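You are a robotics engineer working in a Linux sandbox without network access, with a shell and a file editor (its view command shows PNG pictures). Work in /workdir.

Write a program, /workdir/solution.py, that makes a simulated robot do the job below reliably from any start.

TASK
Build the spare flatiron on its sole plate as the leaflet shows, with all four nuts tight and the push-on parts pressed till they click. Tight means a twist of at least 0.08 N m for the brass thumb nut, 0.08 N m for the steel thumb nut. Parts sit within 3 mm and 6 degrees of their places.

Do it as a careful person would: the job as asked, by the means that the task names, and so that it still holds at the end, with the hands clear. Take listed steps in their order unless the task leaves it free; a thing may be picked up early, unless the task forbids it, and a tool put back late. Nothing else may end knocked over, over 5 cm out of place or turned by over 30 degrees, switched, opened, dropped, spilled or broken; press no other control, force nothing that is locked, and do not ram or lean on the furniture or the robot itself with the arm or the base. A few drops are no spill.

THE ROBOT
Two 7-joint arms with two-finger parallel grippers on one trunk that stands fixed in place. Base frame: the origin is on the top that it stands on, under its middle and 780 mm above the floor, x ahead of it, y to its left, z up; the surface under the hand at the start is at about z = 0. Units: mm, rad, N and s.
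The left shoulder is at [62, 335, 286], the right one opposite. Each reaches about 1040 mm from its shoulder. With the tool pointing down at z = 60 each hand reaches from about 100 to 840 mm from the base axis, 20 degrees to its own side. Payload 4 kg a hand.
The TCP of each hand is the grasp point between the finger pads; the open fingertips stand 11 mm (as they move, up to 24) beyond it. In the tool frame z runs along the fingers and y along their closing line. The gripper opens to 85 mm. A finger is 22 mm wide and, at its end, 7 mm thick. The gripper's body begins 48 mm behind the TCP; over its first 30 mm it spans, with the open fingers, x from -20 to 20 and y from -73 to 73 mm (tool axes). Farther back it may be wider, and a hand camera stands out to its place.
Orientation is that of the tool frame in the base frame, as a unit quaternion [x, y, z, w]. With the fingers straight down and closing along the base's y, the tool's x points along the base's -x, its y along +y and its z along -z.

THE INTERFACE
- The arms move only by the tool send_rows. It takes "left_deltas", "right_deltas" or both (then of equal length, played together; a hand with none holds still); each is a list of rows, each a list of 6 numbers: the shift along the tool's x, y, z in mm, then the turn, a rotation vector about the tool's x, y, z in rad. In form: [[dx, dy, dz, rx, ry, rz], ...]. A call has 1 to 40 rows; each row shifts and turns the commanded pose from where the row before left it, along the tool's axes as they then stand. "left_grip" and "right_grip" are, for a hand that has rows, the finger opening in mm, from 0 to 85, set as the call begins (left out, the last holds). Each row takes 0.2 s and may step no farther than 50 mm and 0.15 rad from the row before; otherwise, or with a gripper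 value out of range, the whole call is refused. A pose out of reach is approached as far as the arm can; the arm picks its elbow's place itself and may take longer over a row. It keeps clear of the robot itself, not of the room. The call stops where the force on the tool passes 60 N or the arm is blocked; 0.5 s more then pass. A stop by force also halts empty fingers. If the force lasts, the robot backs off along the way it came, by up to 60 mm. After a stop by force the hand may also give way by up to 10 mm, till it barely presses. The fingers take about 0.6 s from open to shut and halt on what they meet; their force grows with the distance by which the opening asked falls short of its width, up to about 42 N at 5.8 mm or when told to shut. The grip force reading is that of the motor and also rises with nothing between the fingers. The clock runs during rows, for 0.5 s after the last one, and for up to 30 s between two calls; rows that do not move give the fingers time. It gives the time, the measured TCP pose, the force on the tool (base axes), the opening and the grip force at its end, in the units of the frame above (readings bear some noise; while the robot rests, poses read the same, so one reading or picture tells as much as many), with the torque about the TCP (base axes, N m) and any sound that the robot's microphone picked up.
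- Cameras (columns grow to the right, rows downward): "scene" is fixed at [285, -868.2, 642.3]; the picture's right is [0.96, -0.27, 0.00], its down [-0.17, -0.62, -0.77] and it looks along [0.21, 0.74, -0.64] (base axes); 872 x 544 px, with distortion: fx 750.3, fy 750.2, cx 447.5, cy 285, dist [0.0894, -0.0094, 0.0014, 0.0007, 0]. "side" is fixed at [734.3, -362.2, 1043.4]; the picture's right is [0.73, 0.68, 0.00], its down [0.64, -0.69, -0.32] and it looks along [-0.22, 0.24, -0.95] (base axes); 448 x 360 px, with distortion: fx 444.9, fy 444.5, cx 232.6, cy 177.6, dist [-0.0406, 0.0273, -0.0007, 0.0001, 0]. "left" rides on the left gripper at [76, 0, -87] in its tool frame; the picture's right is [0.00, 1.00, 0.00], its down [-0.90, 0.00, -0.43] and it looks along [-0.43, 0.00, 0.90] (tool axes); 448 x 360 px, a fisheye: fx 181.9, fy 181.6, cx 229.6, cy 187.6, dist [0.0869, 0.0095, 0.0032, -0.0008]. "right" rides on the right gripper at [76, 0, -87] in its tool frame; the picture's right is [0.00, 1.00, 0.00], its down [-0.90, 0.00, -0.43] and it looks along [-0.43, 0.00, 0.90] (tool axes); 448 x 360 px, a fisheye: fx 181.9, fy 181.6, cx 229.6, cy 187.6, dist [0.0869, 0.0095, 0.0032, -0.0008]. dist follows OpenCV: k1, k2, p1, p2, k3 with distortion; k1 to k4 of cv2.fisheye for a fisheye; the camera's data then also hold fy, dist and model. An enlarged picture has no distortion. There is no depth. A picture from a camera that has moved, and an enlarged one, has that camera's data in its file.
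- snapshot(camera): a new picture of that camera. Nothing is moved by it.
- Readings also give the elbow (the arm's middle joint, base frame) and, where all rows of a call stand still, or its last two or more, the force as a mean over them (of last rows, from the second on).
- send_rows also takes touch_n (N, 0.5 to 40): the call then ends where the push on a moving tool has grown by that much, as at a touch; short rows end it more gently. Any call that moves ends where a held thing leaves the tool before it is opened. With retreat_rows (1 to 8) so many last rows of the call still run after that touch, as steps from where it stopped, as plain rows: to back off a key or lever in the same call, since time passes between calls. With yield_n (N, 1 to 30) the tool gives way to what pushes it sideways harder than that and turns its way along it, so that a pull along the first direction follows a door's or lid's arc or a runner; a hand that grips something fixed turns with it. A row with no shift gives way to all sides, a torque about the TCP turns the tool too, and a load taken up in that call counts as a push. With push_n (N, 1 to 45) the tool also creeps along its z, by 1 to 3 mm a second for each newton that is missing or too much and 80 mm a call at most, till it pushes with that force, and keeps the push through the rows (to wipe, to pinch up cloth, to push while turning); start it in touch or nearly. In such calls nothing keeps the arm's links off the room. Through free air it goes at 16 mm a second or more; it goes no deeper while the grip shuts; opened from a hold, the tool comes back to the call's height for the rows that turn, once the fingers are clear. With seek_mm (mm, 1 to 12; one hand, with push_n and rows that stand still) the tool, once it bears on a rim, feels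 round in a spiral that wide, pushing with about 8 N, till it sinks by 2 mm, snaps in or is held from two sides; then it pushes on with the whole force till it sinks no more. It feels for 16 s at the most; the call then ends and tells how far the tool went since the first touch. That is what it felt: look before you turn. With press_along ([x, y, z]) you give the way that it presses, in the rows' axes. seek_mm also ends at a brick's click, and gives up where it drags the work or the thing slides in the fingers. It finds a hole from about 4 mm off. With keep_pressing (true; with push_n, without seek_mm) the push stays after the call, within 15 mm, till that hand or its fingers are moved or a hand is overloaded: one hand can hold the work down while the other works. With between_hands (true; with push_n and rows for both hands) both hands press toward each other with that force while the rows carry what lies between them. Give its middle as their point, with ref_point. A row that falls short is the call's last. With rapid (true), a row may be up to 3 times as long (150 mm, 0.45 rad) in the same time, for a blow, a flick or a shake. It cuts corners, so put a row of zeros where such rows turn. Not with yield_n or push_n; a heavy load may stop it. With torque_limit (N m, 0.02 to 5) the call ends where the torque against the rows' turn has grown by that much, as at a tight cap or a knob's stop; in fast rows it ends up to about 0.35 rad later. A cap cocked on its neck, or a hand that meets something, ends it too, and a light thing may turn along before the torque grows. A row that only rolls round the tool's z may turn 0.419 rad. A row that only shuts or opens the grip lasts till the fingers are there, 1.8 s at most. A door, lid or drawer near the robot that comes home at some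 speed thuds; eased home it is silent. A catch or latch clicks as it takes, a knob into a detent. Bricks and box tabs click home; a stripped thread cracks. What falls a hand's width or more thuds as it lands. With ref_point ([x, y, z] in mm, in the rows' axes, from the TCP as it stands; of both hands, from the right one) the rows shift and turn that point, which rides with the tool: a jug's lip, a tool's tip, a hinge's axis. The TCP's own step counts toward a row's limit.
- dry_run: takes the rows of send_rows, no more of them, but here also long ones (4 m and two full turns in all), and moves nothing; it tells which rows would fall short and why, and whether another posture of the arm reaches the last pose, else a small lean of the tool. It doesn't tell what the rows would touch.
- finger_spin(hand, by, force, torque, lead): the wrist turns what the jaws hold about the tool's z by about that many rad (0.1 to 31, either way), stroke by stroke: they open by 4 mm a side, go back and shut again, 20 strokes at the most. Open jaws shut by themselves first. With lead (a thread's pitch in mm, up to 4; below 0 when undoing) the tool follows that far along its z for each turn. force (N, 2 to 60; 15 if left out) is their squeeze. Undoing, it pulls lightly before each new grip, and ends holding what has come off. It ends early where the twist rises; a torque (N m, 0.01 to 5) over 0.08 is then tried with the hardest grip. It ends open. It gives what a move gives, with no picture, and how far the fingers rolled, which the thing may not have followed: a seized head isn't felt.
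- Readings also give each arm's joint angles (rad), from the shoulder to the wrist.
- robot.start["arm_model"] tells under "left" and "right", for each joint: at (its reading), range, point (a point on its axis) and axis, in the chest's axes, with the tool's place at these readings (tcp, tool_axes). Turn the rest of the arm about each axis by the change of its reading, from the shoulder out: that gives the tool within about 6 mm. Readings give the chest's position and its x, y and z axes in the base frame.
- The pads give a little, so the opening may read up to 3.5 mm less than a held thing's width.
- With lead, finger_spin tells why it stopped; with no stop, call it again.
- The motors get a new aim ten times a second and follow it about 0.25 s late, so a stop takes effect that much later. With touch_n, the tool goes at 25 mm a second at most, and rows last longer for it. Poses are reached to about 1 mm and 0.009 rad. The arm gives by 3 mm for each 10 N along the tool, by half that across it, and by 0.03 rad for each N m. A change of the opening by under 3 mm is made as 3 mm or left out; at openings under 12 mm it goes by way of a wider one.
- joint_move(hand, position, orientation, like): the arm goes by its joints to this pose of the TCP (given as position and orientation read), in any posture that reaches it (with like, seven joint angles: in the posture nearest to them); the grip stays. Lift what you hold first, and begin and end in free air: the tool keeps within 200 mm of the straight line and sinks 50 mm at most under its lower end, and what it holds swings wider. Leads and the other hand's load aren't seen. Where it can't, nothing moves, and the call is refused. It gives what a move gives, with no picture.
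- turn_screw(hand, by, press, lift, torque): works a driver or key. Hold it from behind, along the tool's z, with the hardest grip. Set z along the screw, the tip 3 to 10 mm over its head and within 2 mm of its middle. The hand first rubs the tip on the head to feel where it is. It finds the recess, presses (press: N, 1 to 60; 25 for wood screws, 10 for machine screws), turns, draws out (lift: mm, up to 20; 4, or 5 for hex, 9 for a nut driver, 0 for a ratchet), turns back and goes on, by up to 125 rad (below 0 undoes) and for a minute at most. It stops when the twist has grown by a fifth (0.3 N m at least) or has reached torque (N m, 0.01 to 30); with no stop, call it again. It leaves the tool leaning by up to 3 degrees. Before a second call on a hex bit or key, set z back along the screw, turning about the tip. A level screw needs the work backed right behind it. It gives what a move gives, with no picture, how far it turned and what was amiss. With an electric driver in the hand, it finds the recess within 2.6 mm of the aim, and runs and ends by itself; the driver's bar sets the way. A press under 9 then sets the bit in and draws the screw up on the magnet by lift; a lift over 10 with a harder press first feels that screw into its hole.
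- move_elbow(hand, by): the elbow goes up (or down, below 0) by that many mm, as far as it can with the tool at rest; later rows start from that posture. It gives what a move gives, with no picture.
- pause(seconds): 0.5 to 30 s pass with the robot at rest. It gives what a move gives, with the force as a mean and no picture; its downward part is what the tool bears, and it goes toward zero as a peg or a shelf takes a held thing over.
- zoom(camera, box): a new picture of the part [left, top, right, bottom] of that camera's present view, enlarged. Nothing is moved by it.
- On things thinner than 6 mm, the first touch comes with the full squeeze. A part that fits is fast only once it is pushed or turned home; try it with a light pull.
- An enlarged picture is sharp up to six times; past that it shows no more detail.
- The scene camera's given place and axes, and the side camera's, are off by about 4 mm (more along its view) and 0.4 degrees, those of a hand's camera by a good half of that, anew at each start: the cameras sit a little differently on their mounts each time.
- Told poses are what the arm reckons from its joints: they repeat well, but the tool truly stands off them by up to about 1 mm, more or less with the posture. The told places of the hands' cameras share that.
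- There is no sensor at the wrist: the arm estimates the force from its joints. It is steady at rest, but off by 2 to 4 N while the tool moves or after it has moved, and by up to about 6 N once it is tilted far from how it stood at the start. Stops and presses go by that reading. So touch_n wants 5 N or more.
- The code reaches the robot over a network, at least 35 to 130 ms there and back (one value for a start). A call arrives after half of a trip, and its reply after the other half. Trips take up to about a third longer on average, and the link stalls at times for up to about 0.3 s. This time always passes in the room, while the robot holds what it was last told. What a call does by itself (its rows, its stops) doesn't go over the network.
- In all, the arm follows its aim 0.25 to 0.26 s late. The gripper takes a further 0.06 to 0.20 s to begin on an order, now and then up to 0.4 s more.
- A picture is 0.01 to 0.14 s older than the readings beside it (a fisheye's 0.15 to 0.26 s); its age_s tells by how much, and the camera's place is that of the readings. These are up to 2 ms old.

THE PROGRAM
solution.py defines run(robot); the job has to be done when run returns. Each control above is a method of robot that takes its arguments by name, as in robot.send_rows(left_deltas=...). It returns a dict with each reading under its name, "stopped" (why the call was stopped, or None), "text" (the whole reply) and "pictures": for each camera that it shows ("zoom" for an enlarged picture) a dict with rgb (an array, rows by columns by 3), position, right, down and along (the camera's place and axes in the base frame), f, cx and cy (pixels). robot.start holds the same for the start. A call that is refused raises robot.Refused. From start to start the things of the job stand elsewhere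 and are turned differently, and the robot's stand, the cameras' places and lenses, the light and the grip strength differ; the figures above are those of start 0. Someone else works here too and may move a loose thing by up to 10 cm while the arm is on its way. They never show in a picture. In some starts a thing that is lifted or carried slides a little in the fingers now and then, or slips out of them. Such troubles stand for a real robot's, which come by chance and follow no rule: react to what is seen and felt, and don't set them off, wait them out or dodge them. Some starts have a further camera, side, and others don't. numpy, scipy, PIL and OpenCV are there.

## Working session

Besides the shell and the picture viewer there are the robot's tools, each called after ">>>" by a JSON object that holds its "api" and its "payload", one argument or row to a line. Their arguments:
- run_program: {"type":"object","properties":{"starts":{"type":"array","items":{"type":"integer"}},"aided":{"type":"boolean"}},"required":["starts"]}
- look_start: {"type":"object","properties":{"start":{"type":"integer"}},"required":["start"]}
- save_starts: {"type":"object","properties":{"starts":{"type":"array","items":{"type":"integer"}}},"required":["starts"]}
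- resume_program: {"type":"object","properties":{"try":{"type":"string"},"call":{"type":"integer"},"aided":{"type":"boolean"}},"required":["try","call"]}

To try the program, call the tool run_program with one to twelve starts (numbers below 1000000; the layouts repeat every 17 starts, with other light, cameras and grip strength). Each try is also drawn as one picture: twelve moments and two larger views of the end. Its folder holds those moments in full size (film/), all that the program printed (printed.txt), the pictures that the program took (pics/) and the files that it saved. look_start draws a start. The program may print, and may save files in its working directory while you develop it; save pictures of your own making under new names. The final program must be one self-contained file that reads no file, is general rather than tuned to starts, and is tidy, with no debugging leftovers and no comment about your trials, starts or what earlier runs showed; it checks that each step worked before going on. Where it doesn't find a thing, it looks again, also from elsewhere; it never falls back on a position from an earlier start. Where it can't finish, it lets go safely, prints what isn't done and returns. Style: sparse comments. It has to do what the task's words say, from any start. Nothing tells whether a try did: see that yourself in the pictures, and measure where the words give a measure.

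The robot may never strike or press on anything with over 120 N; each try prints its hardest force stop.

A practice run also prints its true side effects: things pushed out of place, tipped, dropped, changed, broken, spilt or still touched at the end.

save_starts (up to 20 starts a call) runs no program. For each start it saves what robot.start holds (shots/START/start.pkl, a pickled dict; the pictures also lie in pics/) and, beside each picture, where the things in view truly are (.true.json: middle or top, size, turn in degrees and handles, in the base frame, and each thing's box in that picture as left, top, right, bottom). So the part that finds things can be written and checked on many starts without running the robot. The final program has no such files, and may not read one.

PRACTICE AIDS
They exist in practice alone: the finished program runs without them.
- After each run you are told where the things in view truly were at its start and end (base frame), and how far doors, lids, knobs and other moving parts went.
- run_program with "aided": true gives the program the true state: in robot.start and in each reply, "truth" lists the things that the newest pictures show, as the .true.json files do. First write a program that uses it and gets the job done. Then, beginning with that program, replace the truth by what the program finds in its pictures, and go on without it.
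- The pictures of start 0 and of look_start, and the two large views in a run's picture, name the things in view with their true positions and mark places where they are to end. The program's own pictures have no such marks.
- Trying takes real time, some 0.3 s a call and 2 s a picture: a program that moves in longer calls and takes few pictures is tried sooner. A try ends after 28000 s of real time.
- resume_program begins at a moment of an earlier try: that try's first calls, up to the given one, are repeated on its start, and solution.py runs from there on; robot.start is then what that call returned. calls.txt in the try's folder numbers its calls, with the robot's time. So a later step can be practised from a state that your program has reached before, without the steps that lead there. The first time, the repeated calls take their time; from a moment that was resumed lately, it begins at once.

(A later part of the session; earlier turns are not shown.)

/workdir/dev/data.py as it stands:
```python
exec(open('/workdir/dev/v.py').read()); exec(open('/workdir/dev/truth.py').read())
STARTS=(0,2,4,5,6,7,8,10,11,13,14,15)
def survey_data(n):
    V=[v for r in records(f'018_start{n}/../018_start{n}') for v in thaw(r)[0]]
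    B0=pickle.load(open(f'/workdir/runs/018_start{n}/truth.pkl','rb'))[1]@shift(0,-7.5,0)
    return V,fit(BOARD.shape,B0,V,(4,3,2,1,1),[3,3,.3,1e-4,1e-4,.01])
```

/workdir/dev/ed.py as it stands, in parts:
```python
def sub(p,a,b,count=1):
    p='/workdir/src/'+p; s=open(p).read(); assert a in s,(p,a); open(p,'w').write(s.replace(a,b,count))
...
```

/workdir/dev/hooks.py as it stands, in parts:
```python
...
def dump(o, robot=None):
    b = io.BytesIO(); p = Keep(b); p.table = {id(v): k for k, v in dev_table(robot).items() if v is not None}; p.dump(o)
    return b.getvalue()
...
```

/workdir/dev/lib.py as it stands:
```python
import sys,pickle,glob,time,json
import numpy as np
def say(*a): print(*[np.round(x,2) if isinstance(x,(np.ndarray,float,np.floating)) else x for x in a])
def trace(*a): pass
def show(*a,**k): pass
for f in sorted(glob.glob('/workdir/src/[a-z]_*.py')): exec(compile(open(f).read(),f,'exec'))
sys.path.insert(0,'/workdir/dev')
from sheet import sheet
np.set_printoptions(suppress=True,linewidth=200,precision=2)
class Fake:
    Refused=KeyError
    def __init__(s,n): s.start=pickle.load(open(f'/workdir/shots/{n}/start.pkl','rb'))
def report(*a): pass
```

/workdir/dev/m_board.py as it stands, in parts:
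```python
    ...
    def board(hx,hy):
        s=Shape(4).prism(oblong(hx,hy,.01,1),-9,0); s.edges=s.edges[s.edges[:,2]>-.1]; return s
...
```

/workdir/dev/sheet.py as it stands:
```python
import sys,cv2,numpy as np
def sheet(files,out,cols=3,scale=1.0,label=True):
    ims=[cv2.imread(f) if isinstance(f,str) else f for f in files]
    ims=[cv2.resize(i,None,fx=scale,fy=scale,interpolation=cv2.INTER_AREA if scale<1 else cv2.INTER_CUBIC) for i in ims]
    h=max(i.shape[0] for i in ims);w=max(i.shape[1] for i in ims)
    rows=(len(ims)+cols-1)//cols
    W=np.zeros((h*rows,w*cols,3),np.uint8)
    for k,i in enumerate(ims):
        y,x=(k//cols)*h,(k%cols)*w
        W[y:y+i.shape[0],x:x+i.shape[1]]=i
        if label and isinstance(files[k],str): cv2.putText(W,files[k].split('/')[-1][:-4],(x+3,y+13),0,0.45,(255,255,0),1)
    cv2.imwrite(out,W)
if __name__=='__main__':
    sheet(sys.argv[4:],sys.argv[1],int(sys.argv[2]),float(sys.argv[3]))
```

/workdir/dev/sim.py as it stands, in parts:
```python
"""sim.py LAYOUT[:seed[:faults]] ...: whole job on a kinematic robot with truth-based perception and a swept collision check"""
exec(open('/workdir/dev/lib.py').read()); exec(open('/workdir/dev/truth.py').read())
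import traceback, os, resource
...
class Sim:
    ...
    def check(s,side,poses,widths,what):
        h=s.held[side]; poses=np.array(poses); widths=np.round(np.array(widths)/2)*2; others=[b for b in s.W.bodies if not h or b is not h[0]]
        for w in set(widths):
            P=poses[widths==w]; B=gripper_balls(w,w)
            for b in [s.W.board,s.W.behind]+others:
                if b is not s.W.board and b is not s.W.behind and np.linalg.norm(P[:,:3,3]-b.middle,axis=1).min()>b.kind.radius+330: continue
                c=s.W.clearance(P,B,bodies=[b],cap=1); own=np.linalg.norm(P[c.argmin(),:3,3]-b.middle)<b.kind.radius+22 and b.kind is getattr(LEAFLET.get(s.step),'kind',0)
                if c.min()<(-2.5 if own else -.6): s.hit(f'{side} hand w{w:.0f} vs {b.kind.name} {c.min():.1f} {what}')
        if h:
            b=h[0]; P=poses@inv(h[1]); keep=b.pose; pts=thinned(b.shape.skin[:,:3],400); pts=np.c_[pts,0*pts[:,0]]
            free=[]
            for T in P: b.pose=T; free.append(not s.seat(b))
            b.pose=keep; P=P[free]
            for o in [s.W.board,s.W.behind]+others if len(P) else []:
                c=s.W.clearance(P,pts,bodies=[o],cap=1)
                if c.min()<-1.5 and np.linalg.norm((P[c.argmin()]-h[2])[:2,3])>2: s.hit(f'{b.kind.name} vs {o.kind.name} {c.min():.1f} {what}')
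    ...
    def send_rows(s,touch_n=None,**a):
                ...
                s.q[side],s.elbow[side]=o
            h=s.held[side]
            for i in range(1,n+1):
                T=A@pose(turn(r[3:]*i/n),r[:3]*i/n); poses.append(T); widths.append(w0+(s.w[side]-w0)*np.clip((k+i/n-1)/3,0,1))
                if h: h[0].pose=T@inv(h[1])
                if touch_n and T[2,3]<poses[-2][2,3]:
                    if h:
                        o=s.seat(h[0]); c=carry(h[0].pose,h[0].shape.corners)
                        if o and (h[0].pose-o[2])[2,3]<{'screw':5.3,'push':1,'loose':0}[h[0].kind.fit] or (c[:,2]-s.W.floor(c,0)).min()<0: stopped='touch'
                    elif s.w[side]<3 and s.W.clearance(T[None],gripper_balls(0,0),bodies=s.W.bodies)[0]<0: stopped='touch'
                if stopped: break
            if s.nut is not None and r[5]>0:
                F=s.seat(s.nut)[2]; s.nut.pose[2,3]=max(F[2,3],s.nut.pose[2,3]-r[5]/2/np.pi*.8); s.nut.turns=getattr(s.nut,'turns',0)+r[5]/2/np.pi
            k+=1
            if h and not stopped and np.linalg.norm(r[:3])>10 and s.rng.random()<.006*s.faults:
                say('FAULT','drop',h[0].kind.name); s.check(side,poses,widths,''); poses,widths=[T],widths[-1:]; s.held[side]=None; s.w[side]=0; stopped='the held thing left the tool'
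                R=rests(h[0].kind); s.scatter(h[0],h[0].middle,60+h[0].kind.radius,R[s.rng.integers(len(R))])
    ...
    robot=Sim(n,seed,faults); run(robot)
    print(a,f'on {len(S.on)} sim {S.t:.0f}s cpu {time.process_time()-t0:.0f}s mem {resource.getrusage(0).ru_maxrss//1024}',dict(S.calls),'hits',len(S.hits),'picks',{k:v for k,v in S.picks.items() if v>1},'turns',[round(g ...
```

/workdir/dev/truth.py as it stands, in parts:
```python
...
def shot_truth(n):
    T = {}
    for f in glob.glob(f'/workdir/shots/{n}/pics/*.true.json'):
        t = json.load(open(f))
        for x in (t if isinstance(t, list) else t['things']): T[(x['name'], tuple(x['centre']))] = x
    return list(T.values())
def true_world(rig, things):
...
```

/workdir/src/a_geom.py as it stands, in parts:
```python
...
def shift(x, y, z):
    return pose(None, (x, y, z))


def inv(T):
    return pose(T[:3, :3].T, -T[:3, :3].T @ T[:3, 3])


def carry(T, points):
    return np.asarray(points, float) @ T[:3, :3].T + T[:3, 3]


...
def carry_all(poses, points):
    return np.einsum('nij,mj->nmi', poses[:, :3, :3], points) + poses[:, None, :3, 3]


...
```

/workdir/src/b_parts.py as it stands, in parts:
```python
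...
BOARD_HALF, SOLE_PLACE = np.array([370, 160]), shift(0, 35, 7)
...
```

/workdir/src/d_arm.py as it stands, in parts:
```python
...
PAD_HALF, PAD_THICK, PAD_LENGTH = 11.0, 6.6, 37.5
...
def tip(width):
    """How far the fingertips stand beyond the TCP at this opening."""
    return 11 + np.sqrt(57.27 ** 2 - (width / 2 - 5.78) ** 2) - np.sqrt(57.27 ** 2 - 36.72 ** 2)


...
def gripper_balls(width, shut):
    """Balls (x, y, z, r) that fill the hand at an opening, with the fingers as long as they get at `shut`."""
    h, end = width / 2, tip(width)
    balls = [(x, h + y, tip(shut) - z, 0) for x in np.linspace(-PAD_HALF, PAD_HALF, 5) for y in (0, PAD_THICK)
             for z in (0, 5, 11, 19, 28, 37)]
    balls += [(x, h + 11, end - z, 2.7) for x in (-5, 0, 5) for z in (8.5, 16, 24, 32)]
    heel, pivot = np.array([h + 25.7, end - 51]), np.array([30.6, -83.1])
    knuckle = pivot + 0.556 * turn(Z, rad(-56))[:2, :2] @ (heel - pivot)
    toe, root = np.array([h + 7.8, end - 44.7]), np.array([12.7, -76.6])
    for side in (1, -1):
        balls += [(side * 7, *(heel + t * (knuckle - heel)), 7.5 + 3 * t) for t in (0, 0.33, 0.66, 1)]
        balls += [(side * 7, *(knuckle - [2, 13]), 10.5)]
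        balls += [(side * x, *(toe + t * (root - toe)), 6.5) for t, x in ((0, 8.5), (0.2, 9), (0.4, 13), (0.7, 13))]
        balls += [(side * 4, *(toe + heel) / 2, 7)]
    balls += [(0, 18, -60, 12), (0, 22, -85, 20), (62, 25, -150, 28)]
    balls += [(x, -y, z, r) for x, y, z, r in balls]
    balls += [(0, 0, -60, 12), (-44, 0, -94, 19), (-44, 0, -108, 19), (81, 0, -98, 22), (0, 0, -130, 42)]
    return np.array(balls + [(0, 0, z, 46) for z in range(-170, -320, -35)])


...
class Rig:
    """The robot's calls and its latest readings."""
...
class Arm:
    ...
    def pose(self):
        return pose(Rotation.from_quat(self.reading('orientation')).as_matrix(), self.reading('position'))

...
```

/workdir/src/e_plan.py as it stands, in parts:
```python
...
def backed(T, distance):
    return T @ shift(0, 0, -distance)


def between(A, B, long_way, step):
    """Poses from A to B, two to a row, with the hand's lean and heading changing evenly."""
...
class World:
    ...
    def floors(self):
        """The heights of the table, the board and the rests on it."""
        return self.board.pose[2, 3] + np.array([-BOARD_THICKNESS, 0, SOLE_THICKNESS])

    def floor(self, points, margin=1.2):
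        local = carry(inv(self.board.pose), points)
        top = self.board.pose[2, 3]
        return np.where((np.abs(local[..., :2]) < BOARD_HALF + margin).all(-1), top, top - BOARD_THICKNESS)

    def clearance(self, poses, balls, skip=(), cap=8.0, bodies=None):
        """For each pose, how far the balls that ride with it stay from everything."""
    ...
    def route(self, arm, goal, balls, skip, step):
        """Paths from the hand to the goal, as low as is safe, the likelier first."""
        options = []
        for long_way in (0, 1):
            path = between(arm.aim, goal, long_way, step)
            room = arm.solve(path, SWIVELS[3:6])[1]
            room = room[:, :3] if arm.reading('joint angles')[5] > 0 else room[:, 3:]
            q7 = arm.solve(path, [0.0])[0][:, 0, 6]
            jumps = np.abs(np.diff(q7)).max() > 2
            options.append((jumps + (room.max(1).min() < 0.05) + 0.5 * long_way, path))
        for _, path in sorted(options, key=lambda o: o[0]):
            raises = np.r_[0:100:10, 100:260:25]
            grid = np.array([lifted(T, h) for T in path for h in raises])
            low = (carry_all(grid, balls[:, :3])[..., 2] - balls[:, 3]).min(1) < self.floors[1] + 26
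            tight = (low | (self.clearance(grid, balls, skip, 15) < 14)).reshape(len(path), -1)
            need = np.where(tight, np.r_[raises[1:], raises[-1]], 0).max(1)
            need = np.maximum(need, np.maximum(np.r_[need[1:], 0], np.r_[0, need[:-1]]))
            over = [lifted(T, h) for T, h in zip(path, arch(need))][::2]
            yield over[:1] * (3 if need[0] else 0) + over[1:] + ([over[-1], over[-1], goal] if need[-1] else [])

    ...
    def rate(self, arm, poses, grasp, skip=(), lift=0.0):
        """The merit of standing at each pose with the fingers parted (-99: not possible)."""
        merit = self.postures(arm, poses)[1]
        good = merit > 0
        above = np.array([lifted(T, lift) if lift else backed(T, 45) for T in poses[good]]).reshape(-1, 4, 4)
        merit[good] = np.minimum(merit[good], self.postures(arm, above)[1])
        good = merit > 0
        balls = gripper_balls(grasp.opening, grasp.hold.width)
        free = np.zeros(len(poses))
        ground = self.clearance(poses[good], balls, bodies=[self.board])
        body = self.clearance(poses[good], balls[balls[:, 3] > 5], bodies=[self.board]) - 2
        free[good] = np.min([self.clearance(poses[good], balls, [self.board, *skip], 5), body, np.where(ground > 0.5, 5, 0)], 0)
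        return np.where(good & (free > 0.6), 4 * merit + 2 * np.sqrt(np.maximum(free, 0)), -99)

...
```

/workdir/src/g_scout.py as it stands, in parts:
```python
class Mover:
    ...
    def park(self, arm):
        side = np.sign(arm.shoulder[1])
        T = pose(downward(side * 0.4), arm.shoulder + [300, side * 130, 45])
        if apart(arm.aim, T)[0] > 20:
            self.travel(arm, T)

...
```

```bash
cd /workdir && python3 - <<'EOF'
s=open('dev/sim.py').read()
s=s.replace("or (c[:,2]-s.W.floor(c,0)).min()<0: stopped='touch'","or (c[:,2]-s.W.floor(c,0)).min()<0 or s.W.clearance(T[None],gripper_balls(round(s.w[side]),round(s.w[side])),bodies=[s.W.board])[0]<0: stopped='touch'")
s=s.replace("{c.min():.1f} {what}')\n        if h:","{c.min():.1f} at {P[c.argmin(),:3,3].round()} tool {P[c.argmin(),:3,2].round(1)}')\n        if h:")
s=s.replace("[round(getattr(b,'turns',0),1)","[round(float(getattr(b,'turns',0)),1)")
open('dev/sim.py','w').write(s)
EOF
export OMP_NUM_THREADS=1 OPENBLAS_NUM_THREADS=1; cat /tmp/base_survey.txt | cut -c1-20 | tail -2; timeout 570 python3 dev/sim.py 0 1 2 3 4 5 6 7 8 > /tmp/s1.txt 2>&1 & timeout 570 python3 dev/sim.py 9 10 11 12 13 14 15 16 > /tmp/s2.txt 2>&1; wait; cat /tmp/s1.txt /tmp/s2.txt | cut -c1-260
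```

```text
022:10 89s  leads 24
022:14 93s  leads 22
  [0 left brass nut 169s] HIT left hand w50 vs surroundings -9.1 at [360. 460. 331.] tool [ 0.  0. -1.] ['leap', 'glide', 'go']
  [0 block 843s] HIT left hand w52 vs surroundings -8.7 at [360. 460. 331.] tool [ 0.  0. -1.] ['leap', 'glide', 'go']
The iron is built.
0 on 18 sim 1808s cpu 47s mem 164 {'dry': 310, 'rows': 710, 'joint': 60, 'zoom': 253} hits 3 picks {'left brass nut': 2, 'spindle': 2, 'handle': 2, 'sleeve': 2, 'cap': 2} turns [8.8, 10.0, 8.6, 8.7]
  [1 left brass nut 164s] HIT left hand w50 vs surroundings -9.1 at [360. 460. 331.] tool [ 0.  0. -1.] ['leap', 'glide', 'go']
The iron is built.
1 on 18 sim 1670s cpu 42s mem 179 {'dry': 286, 'rows': 660, 'joint': 53, 'zoom': 242} hits 2 picks {'thermostat': 2, 'handle': 2} turns [8.7, 8.3, 8.3, 9.2]
  [2 front steel nut 1040s] HIT left hand w28 vs surroundings -11.9 at [360. 460. 331.] tool [ 0.  0. -1.] ['leap', 'glide', 'go']
  [2 handle 1536s] HIT fell short ['<genexpr>', 'glide', 'go']
  [2 handle 1536s] TROUBLE handle the hand fell short
The iron is built.
2 on 18 sim 1835s cpu 48s mem 198 {'dry': 316, 'rows': 718, 'joint': 60, 'zoom': 259} hits 2 picks {'right brass nut': 2, 'rear steel nut': 2, 'handle': 3} turns [9.2, 8.8, 8.8, 9.0]
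  [3 rear steel nut 1186s] HIT left hand w28 vs surroundings -11.9 at [360. 460. 331.] tool [ 0.  0. -1.] ['leap', 'glide', 'go']
The iron is built.
3 on 18 sim 1648s cpu 43s mem 198 {'dry': 281, 'rows': 653, 'joint': 52, 'zoom': 236} hits 1 picks {'front steel nut': 2, 'handle': 2} turns [8.3, 8.8, 9.6, 8.5]
The iron is built.
4 on 18 sim 1672s cpu 43s mem 266 {'dry': 286, 'rows': 659, 'joint': 50, 'zoom': 247} hits 0 picks {'handle': 3} turns [8.3, 9.0, 8.3, 8.3]
The iron is built.
5 on 18 sim 1684s cpu 44s mem 266 {'dry': 284, 'rows': 660, 'joint': 50, 'zoom': 247} hits 0 picks {'left brass nut': 2, 'block': 2, 'handle': 2} turns [8.8, 8.3, 8.3, 8.9]
The iron is built.
6 on 18 sim 1809s cpu 48s mem 268 {'dry': 318, 'rows': 725, 'joint': 55, 'zoom': 264} hits 0 picks {'right brass nut': 2, 'thermostat': 2, 'fuse': 2, 'handle': 2, 'bulb': 2, 'sleeve': 2} turns [8.3, 9.8, 8.3, 9.0]
The iron is built.
9 on 18 sim 1618s cpu 42s mem 185 {'dry': 275, 'rows': 648, 'joint': 46, 'zoom': 238} hits 0 picks {'spindle': 2, 'handle': 2} turns [9.0, 8.3, 8.6, 8.5]
The iron is built.
10 on 18 sim 1648s cpu 42s mem 185 {'dry': 277, 'rows': 653, 'joint': 48, 'zoom': 238} hits 0 picks {'spindle': 2, 'handle': 2} turns [9.6, 8.3, 8.7, 8.9]
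  [11 knob 1344s] HIT right hand w46 vs board -1.2 at [ 341. -403.   31.] tool [-0.4 -0.4 -0.8] ['build', 'advance', 'pick']
The iron is built.
11 on 18 sim 1698s cpu 44s mem 185 {'dry': 290, 'rows': 672, 'joint': 52, 'zoom': 243} hits 1 picks {'thermostat': 2, 'knob': 2, 'handle': 2} turns [9.3, 8.3, 8.9, 8.3]
The iron is built.
12 on 18 sim 1672s cpu 42s mem 200 {'dry': 284, 'rows': 653, 'joint': 52, 'zoom': 239} hits 0 picks {'handle': 2} turns [8.7, 8.8, 8.7, 8.7]
  [13 left brass nut 160s] HIT left hand w50 vs surroundings -9.2 at [360. 460. 331.] tool [ 0.  0. -1.] ['leap', 'glide', 'go']
The iron is built.
13 on 18 sim 1760s cpu 45s mem 208 {'dry': 296, 'rows': 691, 'joint': 53, 'zoom': 247} hits 2 picks {'rear steel nut': 2, 'handle': 2, 'bulb': 2} turns [9.7, 8.7, 8.5, 9.1]
  [14 left brass nut 165s] HIT left hand w50 vs surroundings -9.1 at [360. 460. 331.] tool [ 0.  0. -1.] ['leap', 'glide', 'go']
The iron is built.
14 on 18 sim 1758s cpu 46s mem 208 {'dry': 301, 'rows': 706, 'joint': 49, 'zoom': 257} hits 2 picks {'left brass nut': 3, 'thermostat': 2, 'rear steel nut': 2, 'handle': 2} turns [8.6, 8.7, 9.0, 10.0]
  [15 spacer 642s] HIT right hand w18 vs sole plate -0.7 at [476. -25.  52.] tool [ 0.  0. -1.] ['advance', 'seat', 'let_go']
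  [15 front steel nut 951s] HIT left hand w50 vs surroundings -9.2 at [360. 460. 331.] tool [ 0.  0. -1.] ['leap', 'glide', 'go']
The iron is built.
15 on 18 sim 1679s cpu 41s mem 208 {'dry': 282, 'rows': 668, 'joint': 48, 'zoom': 243} hits 2 picks {'thermostat': 2, 'front steel nut': 2, 'handle': 2} turns [9.8, 9.4, 8.7, 9.3]
The iron is built.
16 on 18 sim 1835s cpu 49s mem 241 {'dry': 314, 'rows': 729, 'joint': 53, 'zoom': 269} hits 0 picks {'right brass nut': 2, 'block': 2, 'fuse': 2, 'handle': 3, 'bulb': 2} turns [8.8, 8.9, 8.7, 9.9]
```

```bash
cd /workdir && export OMP_NUM_THREADS=1 OPENBLAS_NUM_THREADS=1 && cat > /tmp/e5.py <<'EOF'
exec(open('/workdir/dev/ed.py').read())
between('d_arm.py',"    balls = [(x, h + y, tip(shut) - z, 0)","    balls += [(x, h + 11, end - z",'''    rim = [(x, 0) for x in np.linspace(-PAD_HALF, PAD_HALF, 7)] + [(x, z) for x in (PAD_HALF, -PAD_HALF) for z in (5, 11, 19, 28, 37)]
    balls = [(x, h + y, tip(shut) - z, 0) for x, z in rim for y in (0, PAD_THICK)]
    balls += [(x, h + 3.3, tip(shut) - z, 3.3) for x in np.linspace(-7.7, 7.7, 5) for z in (3.3, 9, 16, 24, 33)]
''')
between('e_plan.py',"            raises = np.r_[0:100:10","            need = np.where(tight",'''            raises, lows = np.r_[0:100:10, 100:260:25], (carry_all(path, balls[:, :3])[..., 2] - balls[:, 3]).min(1)
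            tight = np.stack([(lows + h < self.floors[1] + 26) | (self.clearance(shift(0, 0, h) @ path, balls, skip, 15) < 14)
                              for h in raises], 1)
''')
between('e_plan.py',"        balls = gripper_balls(grasp.opening, grasp.hold.width)","        return np.where(good & (free",'''        poses, width, free = poses[good], grasp.hold.width, np.zeros(len(poses))
        balls = gripper_balls(grasp.opening, width)
        gaps = [self.clearance(poses, gripper_balls(width, width), [self.board, grasp.body], 5),
                self.clearance(poses, balls[balls[:, 3] > 5], bodies=[self.board]) - 2]
        for back in (0, 4, 10, 20, 35):
            gaps.append(self.clearance(backed(poses, back), balls, [self.board, *skip], 5))
            gaps.append(np.where(self.clearance(backed(poses, back), balls, bodies=[self.board]) > 0.5, 5, 0))
        free[good] = np.min(gaps, 0)
''')
sub('g_scout.py','[300, side * 130, 45]','[290, side * 120, 65]')
EOF
python3 /tmp/e5.py; timeout 570 python3 dev/sim.py 0 1 2 3 4 5 6 7 8 > /tmp/s1.txt 2>&1 & timeout 570 python3 dev/sim.py 9 10 11 12 13 14 15 16 > /tmp/s2.txt 2>&1; wait; cat /tmp/s1.txt /tmp/s2.txt | grep -v "is built" | sed -E "s/\{'dry[^}]*\}//; s/turns.*//" | cut -c1-220
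```

```text
0 on 18 sim 1863s cpu 58s mem 139  hits 0 picks {'left brass nut': 2, 'right brass nut': 2, 'spindle': 2, 'handle': 2, 'sleeve': 2, 'cap': 2} 
1 on 18 sim 1641s cpu 47s mem 139  hits 0 picks {'thermostat': 2, 'handle': 2} 
  [2 handle 1505s] HIT fell short ['<genexpr>', 'glide', 'go']
  [2 handle 1505s] TROUBLE handle the hand fell short
2 on 18 sim 1822s cpu 61s mem 139  hits 1 picks {'right brass nut': 3, 'rear steel nut': 2, 'handle': 3} 
3 on 18 sim 1644s cpu 50s mem 181  hits 0 picks {'front steel nut': 2, 'handle': 2} 
4 on 18 sim 1669s cpu 47s mem 181  hits 0 picks {'handle': 3} 
5 on 18 sim 1657s cpu 50s mem 181  hits 0 picks {'left brass nut': 2, 'block': 2, 'handle': 2} 
6 on 18 sim 1810s cpu 64s mem 184  hits 0 picks {'right brass nut': 2, 'thermostat': 2, 'spindle': 2, 'fuse': 3, 'handle': 2, 'bulb': 2, 'sleeve': 2} 
  [7 block 729s] TROUBLE block there is no way to grasp it
7 on 18 sim 1869s cpu 57s mem 184  hits 0 picks {'block': 3, 'fuse': 2, 'rear steel nut': 2, 'handle': 2, 'bulb': 2, 'sleeve': 2} 
8 on 18 sim 1725s cpu 48s mem 184  hits 0 picks {'thermostat': 2, 'handle': 3} 
  [9 spindle 709s] TROUBLE spindle there is no way to grasp it
  [9 spindle 755s] TROUBLE spindle there is no way to grasp it
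  [9 spindle 940s] TROUBLE spindle there is no way to grasp it
  [9 spindle 1184s] TROUBLE spindle there is no way to grasp it
  [9 spindle 1614s] TROUBLE spindle there is no way to grasp it
  [9 spindle 2242s] TROUBLE spindle there is no way to grasp it
  [9 spindle 2814s] Traceback (most recent call last):
  File "/workdir/src/z_run.py", line 10, in run
    builder.build(name)
    ~~~~~~~~~~~~~^^^^^^
  File "/workdir/src/h_job.py", line 454, in build
    body = self.find(step.kind, self.seat_of(step)[:3, 3], near)
  File "/workdir/src/g_scout.py", line 275, in find
    raise Hopeless(f'no {kind.name} is to be seen')
Hopeless: no spindle is to be seen

Not done: spindle, block, fuse, cover, deck, front steel nut, rear steel nut, knob, handle, bulb, sleeve, cap (no spindle is to be seen).
9 on 6 sim 2818s cpu 67s mem 119  hits 0 picks {} 
10 on 18 sim 1663s cpu 49s mem 153  hits 0 picks {'spindle': 2, 'handle': 2} 
11 on 18 sim 1726s cpu 54s mem 212  hits 0 picks {'thermostat': 2, 'knob': 2, 'handle': 2} 
12 on 18 sim 1666s cpu 47s mem 212  hits 0 picks {'handle': 2} 
13 on 18 sim 1708s cpu 51s mem 212  hits 0 picks {'rear steel nut': 2, 'handle': 2, 'bulb': 2} 
14 on 18 sim 1765s cpu 51s mem 212  hits 0 picks {'left brass nut': 3, 'thermostat': 2, 'rear steel nut': 2, 'handle': 2} 
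15 on 18 sim 1664s cpu 48s mem 212  hits 0 picks {'thermostat': 2, 'front steel nut': 2, 'handle': 2} 
16 on 18 sim 1794s cpu 62s mem 212  hits 0 picks {'right brass nut': 2, 'block': 2, 'fuse': 2, 'handle': 3, 'bulb': 2} 
```

```bash
cd /workdir && export OMP_NUM_THREADS=1 OPENBLAS_NUM_THREADS=1 && cat > /tmp/t9.py <<'EOF'
exec(open('/workdir/dev/lib.py').read()); exec(open('/workdir/dev/truth.py').read())
for n in range(17):
    rig=Rig(Fake(n)); B=true_world(rig,shot_truth(n)); W=B.world
    out=[]
    for b in B.loose:
        p=carry(inv(W.board.pose),b.middle); e=(np.abs(p[:2])-BOARD_HALF).max()
        near=min((W.clearance(b.pose[None],b.kind.balls,bodies=[o],cap=50)[0],o.kind.name) for o in W.bodies if o is not b)
        if abs(e)<b.kind.radius+8 or near[0]<6: out.append(f"{b.kind.name}{p.round()} t{np.degrees(b.tilt):.0f} ax{(W.board.pose[:3,:3].T@b.pose[:3,2]).round(1)} {near[0]:.0f}:{near[1]}")
    print(n,'; '.join(out).replace('  ',' '))
EOF
python3 /tmp/t9.py | cut -c1-600
```

```text
board 0.83 [500. -44.   9.] 45.0
0 heating element[-255. 110.  9.] t0 ax[0. 0. 1.] 0:fittings; pressure plate[-255.  25.  11.] t0 ax[0. 0. 1.] 0:fittings; thermostat[ -16. -159.  9.] t0 ax[0. 0. 1.] 50:brass nut; terminal block[-357.  30.  10.] t0 ax[0. 0. 1.] 19:pressure plate; cover[259. 94. 20.] t0 ax[0. 0. 1.] 23:deck; deck[247. -0. 12.] t0 ax[0. 0. 1.] 0:fittings; brass nut[-378. -152.  -2.] t90 ax[1. 0. 0.] 50:brass nut; fuse[-120. -153.  7.] t0 ax[0. 0. 1.] 50:brass nut; steel nut[-301. -146.  6.] t0 ax[0. 0. 1.] 30:fittings; knob[-131.  2.  6.] t0 ax[0. 0. 1.] 5:fittings; handle[ 192. -158.  13.] t91 ax[-0.1 1. -0. ] 
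board 0.73 [500. -48.   9.] 45.0
1 heating element[-255. 110.  9.] t0 ax[0. 0. 1.] 0:fittings; pressure plate[-255.  25.  11.] t0 ax[0. 0. 1.] 0:fittings; thermostat[-68. -37.  9.] t0 ax[0. 0. 1.] 4:fittings; terminal block[-177. -156.  10.] t0 ax[0. 0. 1.] 44:brass nut; cover[259. 94. 20.] t0 ax[0. 0. 1.] 23:deck; deck[247. -0. 12.] t0 ax[0. 0. 1.] 0:fittings; brass nut[ -25. -168.  -4.] t0 ax[0. 0. 1.] 50:brass nut; steel nut[-120.  24.  6.] t0 ax[0. 0. 1.] 3:fittings; handle[ 329. -131.  13.] t91 ax[-0.7 0.7 -0. ] 50:brass nut; bulb[ 105. -106.  6.] t90 ax[-1. -0.2 0. ] -0:fittings
board 0.74 [468. -16.   9.] 45.0
2 heating element[-255. 110.  9.] t0 ax[0. 0. 1.] 0:fittings; pressure plate[-255.  25.  11.] t0 ax[0. 0. 1.] 0:fittings; terminal block[-356.  64.  10.] t0 ax[0. 0. 1.] 18:heating element; cover[258. 95. 20.] t0 ax[0. 0. 1.] 23:deck; deck[247.  0. 12.] t0 ax[0. 0. 1.] 0:fittings; brass nut[-108. -174.  -2.] t90 ax[-0.2 1.  0. ] 37:knob; steel nut[-191. -173.  -1.] t90 ax[-0.1 1.  0. ] 50:brass nut; handle[ 274. -113.  13.] t91 ax[-0.3 -1. -0. ] 29:deck
board 0.72 [500. -48.   9.] 45.0
3 heating element[-255. 110.  9.] t0 ax[0. 0. 1.] 0:fittings; pressure plate[-255.  25.  11.] t0 ax[0. 0. 1.] 0:fittings; cover[259. 94. 20.] t0 ax[0. 0. 1.] 23:deck; deck[247. -0. 12.] t0 ax[0. 0. 1.] 0:fittings; brass nut[-353. -104.  5.] t0 ax[0. 0. 1.] 24:fittings; spindle[-308. -149.  6.] t90 ax[-0.2 -1.  0. ] 23:fittings; steel nut[-362.  65.  6.] t0 ax[0. 0. 1.] 33:pressure plate; handle[ 248. -106.  13.] t91 ax[-0.7 0.7 -0. ] 14:deck; bulb[ 115. -126.  6.] t90 ax[-0.7 -0.7 0. ] 4:fittings
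board 0.9 [504. -44.   9.] 45.0
4 heating element[-255. 110.  9.] t0 ax[0. 0. 1.] 0:fittings; pressure plate[-255.  25.  11.] t0 ax[0. 0. 1.] 0:fittings; spacer[-364. -107.  4.] t0 ax[0. 0. 1.] 34:fittings; cover[259. 94. 20.] t0 ax[0. 0. 1.] 23:deck; deck[247. -0. 12.] t0 ax[0. 0. 1.] 0:fittings; brass nut[ -22. -144.  5.] t0 ax[0. 0. 1.] 28:steel nut; knob[-181. -164.  4.] t27 ax[-0. -0.5 0.9] 50:brass nut; handle[ 267. -140.  13.] t91 ax[ 0.6 0.8 -0. ] 46:deck
board 0.88 [504. -44.   9.] 45.0
5 heating element[-255. 110.  9.] t0 ax[0. 0. 1.] 0:fittings; pressure plate[-255.  25.  11.] t0 ax[0. 0. 1.] 0:fittings; thermostat[-168. -153.  9.] t0 ax[0. 0. 1.] 29:steel nut; terminal block[-387.  29.  5.] t15 ax[-0.3 -0.  1. ] 29:brass nut; cover[259. 94. 20.] t0 ax[0. 0. 1.] 23:deck; deck[247. -0. 12.] t0 ax[0. 0. 1.] 0:fittings; spindle[ -33. -171.  0.] t77 ax[0.7 0.7 0.2] 50:brass nut; handle[ 186. -137.  13.] t91 ax[-0.3 1. -0. ] 7:fittings
board 0.87 [500. -52.   9.] 45.0
6 heating element[-255. 110.  9.] t0 ax[0. 0. 1.] 0:fittings; pressure plate[-255.  25.  11.] t0 ax[0. 0. 1.] 0:fittings; thermostat[-380.  56.  6.] t20 ax[-0.3 -0.  0.9] 38:pressure plate; cover[259. 94. 20.] t0 ax[0. 0. 1.] 23:deck; deck[247. -0. 12.] t0 ax[0. 0. 1.] 0:fittings; brass nut[-120.  69.  5.] t0 ax[0. 0. 1.] 5:fittings; brass nut[-356. -85.  5.] t0 ax[0. 0. 1.] 34:fittings; spindle[-385. -28.  -3.] t90 ax[0.9 0.5 0. ] 50:brass nut; fuse[-177. -176.  -3.] t90 ax[-0. 1. 0.] 50:brass nut; handle[ 148. -134.  13.] t91 ax[-0.3 0.9 -0. ] 7:fittings
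board 0.79 [496. -44.   9.] 45.0
7 heating element[-255. 110.  9.] t0 ax[0. 0. 1.] 0:fittings; pressure plate[-255.  25.  11.] t0 ax[0. 0. 1.] 0:fittings; spacer[ -78. -145.  4.] t0 ax[0. 0. 1.] 34:brass nut; thermostat[-245. -139.  9.] t0 ax[0. 0. 1.] 23:spindle; terminal block[-389. -139.  -1.] t90 ax[-0.1 1.  0. ] 50:brass nut; cover[259. 94. 20.] t0 ax[0. 0. 1.] 23:deck; deck[247. -0. 12.] t0 ax[0. 0. 1.] 0:fittings; spindle[-296. -152.  6.] t90 ax[ 0.6 -0.8 0. ] 24:thermostat; fuse[ -18. -171.  -3.] t90 ax[-0. 1. 0.] 50:brass nut; steel nut[-127. -168.  -1.] t90 ax[ 0. -1. 0.] 37:spacer; handle[ 209. -132.  13.] t91 ax[-
board 0.73 [472. -16.   9.] 45.0
8 heating element[-255. 110.  9.] t0 ax[0. 0. 1.] 0:fittings; pressure plate[-255.  25.  11.] t0 ax[0. 0. 1.] 0:fittings; spacer[-358.  86.  4.] t0 ax[0. 0. 1.] 30:heating element; thermostat[-368. -130.  9.] t0 ax[0. 0. 1.] 39:fittings; terminal block[-105. -158.  10.] t0 ax[0. 0. 1.] 40:steel nut; cover[258. 95. 20.] t0 ax[0. 0. 1.] 23:deck; deck[247.  0. 12.] t0 ax[0. 0. 1.] 0:fittings; spindle[-360. -55.  6.] t90 ax[-0.4 -0.9 0. ] 36:brass nut; steel nut[-174. -143.  6.] t0 ax[0. 0. 1.] 40:terminal block; steel nut[-295. -159.  6.] t0 ax[0. 0. 1.] 45:fittings; knob[ -4. -155.  6.] t0 ax[0.
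board 0.84 [500. -52.   9.] 45.0
9 heating element[-255. 110.  9.] t0 ax[0. 0. 1.] 0:fittings; pressure plate[-255.  25.  11.] t0 ax[0. 0. 1.] 0:fittings; thermostat[-310. -137.  9.] t0 ax[0. 0. 1.] 7:fittings; terminal block[-255. -149.  10.] t0 ax[0. 0. 1.] 17:thermostat; cover[259. 94. 20.] t0 ax[0. 0. 1.] 23:deck; deck[247. -0. 12.] t0 ax[0. 0. 1.] 0:fittings; brass nut[ -30. -152.  5.] t0 ax[0. 0. 1.] 37:knob; spindle[-379.  2.  -3.] t90 ax[-1.  0.3 0. ] 42:pressure plate; steel nut[-358. -140.  6.] t0 ax[0. 0. 1.] 20:thermostat; handle[ 299. -114.  13.] t91 ax[-0.2 1. -0. ] 50:brass nut
board 0.83 [500. -52.   9.] 45.0
10 heating element[-255. 110.  9.] t0 ax[0. 0. 1.] 0:fittings; pressure plate[-255.  25.  11.] t0 ax[0. 0. 1.] 0:fittings; spacer[-196. -175.  -5.] t0 ax[0. 0. 1.] 25:brass nut; thermostat[-248. -133.  9.] t0 ax[0. 0. 1.] 41:brass nut; terminal block[-359. -146.  10.] t0 ax[0. 0. 1.] 21:spindle; cover[259. 94. 20.] t0 ax[0. 0. 1.] 23:deck; deck[247. -0. 12.] t0 ax[0. 0. 1.] 0:fittings; spindle[-380. -98.  0.] t121 ax[ 0.2 -0.8 -0.5] 18:terminal block; steel nut[-108. -176.  -3.] t0 ax[0. 0. 1.] 50:brass nut; handle[255. -85. 38.] t0 ax[0. 0. 1.] 42:deck; bulb[ 42. -156.  6.] t90 ax[-0.6 -0.8 0
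board 0.89 [500. -48.   9.] 45.0
11 heating element[-255. 110.  9.] t0 ax[0. 0. 1.] 0:fittings; pressure plate[-255.  25.  11.] t0 ax[0. 0. 1.] 0:fittings; thermostat[-357. -76.  9.] t0 ax[0. 0. 1.] 19:steel nut; terminal block[-366.  66.  10.] t0 ax[0. 0. 1.] 33:pressure plate; cover[259. 94. 20.] t0 ax[0. 0. 1.] 23:deck; deck[247. -0. 12.] t0 ax[0. 0. 1.] 0:fittings; knob[-379. -136.  3.] t20 ax[-0.3 -0.  0.9] 26:thermostat; handle[ 237. -138.  13.] t91 ax[-0. 1. -0.] 29:bulb; bulb[ 130. -153.  6.] t90 ax[-0.9 -0.4 0. ] 30:handle
board 0.83 [468. -16.   9.] 45.0
12 heating element[-255. 110.  9.] t0 ax[0. 0. 1.] 0:fittings; pressure plate[-255.  25.  11.] t0 ax[0. 0. 1.] 0:fittings; spacer[-136. -158.  4.] t0 ax[0. 0. 1.] 28:thermostat; terminal block[-366.  41.  10.] t0 ax[0. 0. 1.] 27:pressure plate; cover[258. 95. 20.] t0 ax[0. 0. 1.] 24:deck; deck[246. -0. 12.] t0 ax[0. 0. 1.] 0:fittings; brass nut[ -39. -152.  5.] t0 ax[0. 0. 1.] 50:brass nut; handle[ 296. -104.  13.] t91 ax[ 0.5 0.9 -0. ] 16:deck
board 0.82 [500. -52.   9.] 45.0
13 heating element[-255. 110.  9.] t0 ax[0. 0. 1.] 0:fittings; pressure plate[-255.  25.  11.] t0 ax[0. 0. 1.] 0:fittings; terminal block[-269. -149.  10.] t0 ax[0. 0. 1.] 47:steel nut; cover[259. 94. 20.] t0 ax[0. 0. 1.] 23:deck; deck[247. -0. 12.] t0 ax[0. 0. 1.] 0:fittings; brass nut[-385. -133.  -4.] t0 ax[0. 0. 1.] 43:steel nut; brass nut[ -79. -153.  5.] t0 ax[0. 0. 1.] 50:brass nut; steel nut[-342. -177.  -1.] t90 ax[ 0. -1. 0.] 43:brass nut; handle[221. -85. 13.] t91 ax[-0.2 1. -0. ] 15:deck; bulb[ 284. -159.  6.] t87 ax[-0.3 1.  0.1] 37:handle
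board 0.84 [504. -52.   9.] 45.0
14 heating element[-255. 110.  9.] t0 ax[0. 0. 1.] 0:fittings; pressure plate[-255.  25.  11.] t0 ax[0. 0. 1.] 0:fittings; spacer[-365.  27.  4.] t0 ax[0. 0. 1.] 24:thermostat; thermostat[-356. -24.  9.] t0 ax[0. 0. 1.] 24:spacer; cover[259. 94. 20.] t0 ax[0. 0. 1.] 23:deck; deck[247. -0. 12.] t0 ax[0. 0. 1.] 0:fittings; brass nut[-377. -94.  -2.] t90 ax[-1.  0.1 0. ] 45:thermostat; steel nut[-230. -148.  6.] t0 ax[0. 0. 1.] 50:brass nut; steel nut[ 190. -175.  -3.] t0 ax[0. 0. 1.] 50:brass nut; handle[255. -85. 38.] t0 ax[0. 0. 1.] 42:deck
board 0.88 [500. -48.   9.] 45.0
15 heating element[-255. 110.  9.] t0 ax[0. 0. 1.] 0:fittings; pressure plate[-255.  25.  11.] t0 ax[0. 0. 1.] 0:fittings; thermostat[-380. -73.  5.] t29 ax[-0.5 0.  0.9] 50:brass nut; cover[259. 94. 20.] t0 ax[0. 0. 1.] 23:deck; deck[247. -0. 12.] t0 ax[0. 0. 1.] 0:fittings; brass nut[-113. -150.  5.] t0 ax[0. 0. 1.] 50:brass nut; spindle[-364.  39.  6.] t90 ax[0.8 0.6 0. ] 30:pressure plate; steel nut[ -35. -174.  -1.] t90 ax[-0.2 -1.  0. ] 50:brass nut; steel nut[-310. -155.  6.] t0 ax[0. 0. 1.] 35:fittings; handle[255. -85. 38.] t0 ax[0. 0. 1.] 42:deck
board 0.84 [500. -52.   9.] 45.0
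16 heating element[-255. 110.  9.] t0 ax[0. 0. 1.] 0:fittings; pressure plate[-255.  25.  11.] t0 ax[0. 0. 1.] 0:fittings; terminal block[-387. -90.  1.] t0 ax[0. 0. 1.] 21:fuse; cover[259. 94. 20.] t0 ax[0. 0. 1.] 23:deck; deck[247. -0. 12.] t0 ax[0. 0. 1.] 0:fittings; spindle[-231. -138.  6.] t90 ax[ 0.6 -0.8 0. ] 39:knob; fuse[-366. -47.  7.] t0 ax[0. 0. 1.] 21:terminal block; steel nut[-294. -153.  6.] t0 ax[0. 0. 1.] 39:fittings; handle[303. -78. 13.] t91 ax[ 0.2 -1. -0. ] 21:deck
```

```bash
cd /workdir && export OMP_NUM_THREADS=1 OPENBLAS_NUM_THREADS=1 && ls -la runs/022_start{2,3,8,12,16}/views.pkl; pgrep -af t_survey; cat >> dev/t_survey.py <<'EOF'
    os.makedirs('/workdir/dev/seen',exist_ok=True); pickle.dump((B,[(b.kind.name,b.pose,b.score) for b in F+leads]),open(f'/workdir/dev/seen/{n}.pkl','wb'))
EOF
sed -i '2i import os' dev/t_survey.py; sed -i '/^$/d' dev/t_survey.py; (nohup python3 dev/t_survey.py 022:1 022:5 022:6 022:7 022:9 022:10 022:14 022:3 > /tmp/new_survey1.txt 2>&1 &); (nohup python3 dev/t_survey.py 020:0 020:2 020:4 018:8 018:11 018:13 018:15 022:16 > /tmp/new_survey2.txt 2>&1 &) ; sleep 570; cat /tmp/new_survey?.txt | wc -l
```

```text
-rw-r--r-- 1 agent agent 48484462 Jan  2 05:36 runs/022_start16/views.pkl
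-rw-r--r-- 1 agent agent 55532311 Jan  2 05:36 runs/022_start3/views.pkl
14ls: cannot access 'runs/022_start2/views.pkl': No such file or directory
ls: cannot access 'runs/022_start8/views.pkl': No such file or directory
ls: cannot access 'runs/022_start12/views.pkl': No such file or directory
```

```bash
sleep 200; cd /workdir; sort -s -k1,1 /tmp/base_survey.txt /tmp/new_survey?.txt | sed -E 's/elem.*plat [0-9]+\([0-9]+\)//; s/\(0\)//g' | cut -c1-250
```

```text
018:11 101s  leads 19  nut 81 77(63) spac 75(55) ther 78 spin 69(67) bloc 76(40) fuse 72(58) cove 67(41) deck 83 nut 76 71(57) knob 69 hand 79 bulb 59(64) slee 73(53) cap 83
018:11 85s  leads 19  nut 81 77(64) spac 75(55) ther 78 spin 69(67) bloc 76(42) fuse 72(57) cove 67(41) deck 83 nut 75 71(57) knob 69 hand 79 bulb 59(64) slee 73(55) cap 83
018:13 116s  leads 16  nut 80 79(63) spac 79(54) ther 71 spin 73 bloc 67 fuse 70(47) cove 66(43) deck 82 nut 74 61(55) knob 77(41) hand 76 bulb 65!T4/87(69) slee 66(52) cap 81
018:13 71s  leads 15  nut 80 80(63) spac 78(54) ther 71 spin 73 bloc 66 fuse 70(47) cove 66(43) deck 82 nut 74 61(55) knob 77(41) hand 76 bulb 64!T3/87(69) slee 66(52) cap 81
018:15 141s  leads 17  nut 83 81(65) spac 73(57) ther 69 spin 70(43) bloc 74(46) fuse 74(44) cove 66 deck 84 nut 73 59(57) knob 74 hand 80 bulb 68!T0/90(62) slee 69(42) cap 81(47)
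018:15 70s  leads 17  nut 83 81(65) spac 73(57) ther 69 spin 70(43) bloc 74(46) fuse 74(47) cove 66 deck 84 nut 74 59(57) knob 74 hand 80 bulb 68!T0/90(61) slee 69(42) cap 81(47)
018:8 128s  leads 19  nut 79 77(64) spac 71(54) ther 68 spin 70(55) bloc 71(45) fuse 69(43) cove 72(42) deck 82(42) nut 73 72(57) knob 71 hand 73 bulb 65(63) slee 70(55) cap 82
018:8 79s  leads 18  nut 79 77(64) spac 71(54) ther 68 spin 70(55) bloc 70(41) fuse 69(43) cove 72(42) deck 82(42) nut 73 72(57) knob 71 hand 73 bulb 65(63) slee 70(52) cap 82
020:0 143s  leads 21  nut 76 70(60) spac 70(54) ther 67 spin 71(59) bloc 68(49) fuse 68(47) cove 65 deck 80 nut 70 70(60) knob 74 hand 72 bulb 65(64) slee 71(55) cap 77
020:0 91s  leads 20  nut 76 70(61) spac 70(54) ther 67 spin 71(55) bloc 68(49) fuse 67(47) cove 65 deck 80 nut 70 70(60) knob 74 hand 72 bulb 65(64) slee 70(55) cap 77
020:2 142s  leads 18  nut 65 61!FAR140 64(64) spac 69(67) ther 66 spin 64 bloc 77(42) fuse 68(48) cove 67(43) deck 79 nut 69 62(61) knob 76(55) hand 72 bulb 61(71) slee 67(57) cap 76(48)
020:2 77s  leads 18  nut 65 61!FAR140 64(64) spac 69(67) ther 66 spin 64 bloc 77(42) fuse 68(48) cove 68(43) deck 79 nut 70 62(60) knob 77(55) hand 72 bulb 60(71) slee 67(57) cap 76(48)
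020:4 131s  leads 22  nut 77 78(59) spac 71(66) ther 71 spin 67 bloc 74(48) fuse 65(49) cove 64 deck 83 nut 70 68(56) knob 71 hand 75 bulb 63(61) slee 73(53) cap 79
020:4 75s  leads 23  nut 77 78(59) spac 71(66) ther 71 spin 67 bloc 74(48) fuse 65(50) cove 64 deck 83 nut 70 68(56) knob 71 hand 75 bulb 63(61) slee 73(53) cap 79
022:1 92s  leads 26  nut 81 79(64) spac 76(64) ther 73 spin 74(48) bloc 70(47) fuse 66(57) cove 67(43) deck 86 nut 74 74(58) knob 79 hand 78 bulb 65!T19/90(63) slee 74(58) cap 84(48)
022:1 94s  leads 25  nut 81 79(64) spac 76(64) ther 73 spin 74(48) bloc 70(47) fuse 66(57) cove 67(43) deck 86 nut 74 74(58) knob 79 hand 78 bulb 65!T19/90(63) slee 74(58) cap 84(48)
022:10 89s  leads 24  nut 80 78(66) spac 76(68) ther 75 spin 74(52) bloc 69(47) fuse 70(54) cove 66(42) deck 83 nut 72 70(62) knob 79(47) hand 79 bulb 62!T0/90(61) slee 67(56) cap 82
022:10 76s  leads 24  nut 80 78(66) spac 76(68) ther 75 spin 74(52) bloc 69(47) fuse 70(54) cove 66(42) deck 83 nut 72 70(62) knob 79(47) hand 79 bulb 62!T0/90(61) slee 67(56) cap 82
022:14 93s  leads 22  nut 76 70(62) spac 75 58!FAR431(54) ther 75 spin 69(44) bloc 73(45) fuse 63(56) cove 67 deck 80 nut 71 71(59) knob 78(42) hand 78 bulb 62(64) slee 63(56) cap 77(48)
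022:14 74s  leads 22  nut 76 70(62) spac 75 58!FAR431(54) ther 75 spin 69(43) bloc 72(45) fuse 63(56) cove 67 deck 80 nut 72 71(59) knob 78(42) hand 78 bulb 62(64) slee 63(57) cap 77(48)
022:16 76s  leads 22  nut 80 69(67) spac 77(59) ther 74 spin 71(57) bloc 75(46) fuse 66(51) cove 66(43) deck 85 nut 72 72(57) knob 80(47) hand 76 bulb 64(62) slee 75(55) cap 77(42)
022:3 68s  leads 15  nut 82 77(64) spac 78(56) ther 66 spin !MISSING[](43) bloc 73(47) fuse 67(45) cove 68(41) deck 81 nut 75 71(59) knob 75 hand 72 bulb 59!T0/90(64) slee 66(52) cap 71
022:5 79s  leads 26  nut 81 80(64) spac 75(65) ther 69 spin 58!T67/77(65) bloc 68(54) fuse 71(54) cove 67 deck 83 nut 72 72(51) knob 78 hand 79 bulb 61!T4/90(66) slee 70(55) cap 76
022:5 88s  leads 26  nut 81 80(64) spac 75(65) ther 69 spin 58!T67/77(65) bloc 68(55) fuse 71(54) cove 67 deck 83 nut 72 72(51) knob 78 hand 79 bulb 61!T4/90(66) slee 70(55) cap 76
022:6 69s  leads 15  nut 78 80(62) spac 73(63) ther 70 spin 69 bloc 71 fuse 70(49) cove 61(41) deck 82 nut 71 66 58!FAR194(50) knob 75 hand 78 bulb 60(64) slee 66(53) cap 67
022:6 72s  leads 15  nut 79 80(62) spac 73(63) ther 70 spin 69 bloc 71 fuse 70(49) cove 61(41) deck 82 nut 71 66 58!FAR194(50) knob 75 hand 78 bulb 59(64) slee 66(53) cap 67
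022:7 76s  leads 20  nut 82 81(61) spac 74(65) ther 74 spin 70(48) bloc 67(46) fuse 72(54) cove 65(42) deck 85 nut 73 64(59) knob 79 hand 79 bulb 60!T3/90(72) slee 74(57) cap 78
022:7 85s  leads 20  nut 82 81(62) spac 74 58!FAR274(64) ther 74 spin 70(48) bloc 67(46) fuse 72(54) cove 65(42) deck 85 nut 73 64(59) knob 78 hand 79 bulb !MISSING['60'](72) slee 73(57) cap 78
022:9 70s  leads 23  nut 79 77(61) spac 75(52) ther !MISSING['66'](66) spin 72(41) bloc 68 fuse 64(49) cove 64(40) deck 81 nut 70 68(55) knob 74 hand 78 bulb 73!FAR467 66 60!FAR450(64) slee 69(61) cap 75
022:9 77s  leads 23  nut 79 77(61) spac 75(52) ther !MISSING['65'](65) spin 71(41) bloc 68 fuse 64(51) cove 64(40) deck 81 nut 70 68(55) knob 74 hand 78 bulb 73!FAR467 66 60!FAR450(64) slee 69(61) cap 75
```

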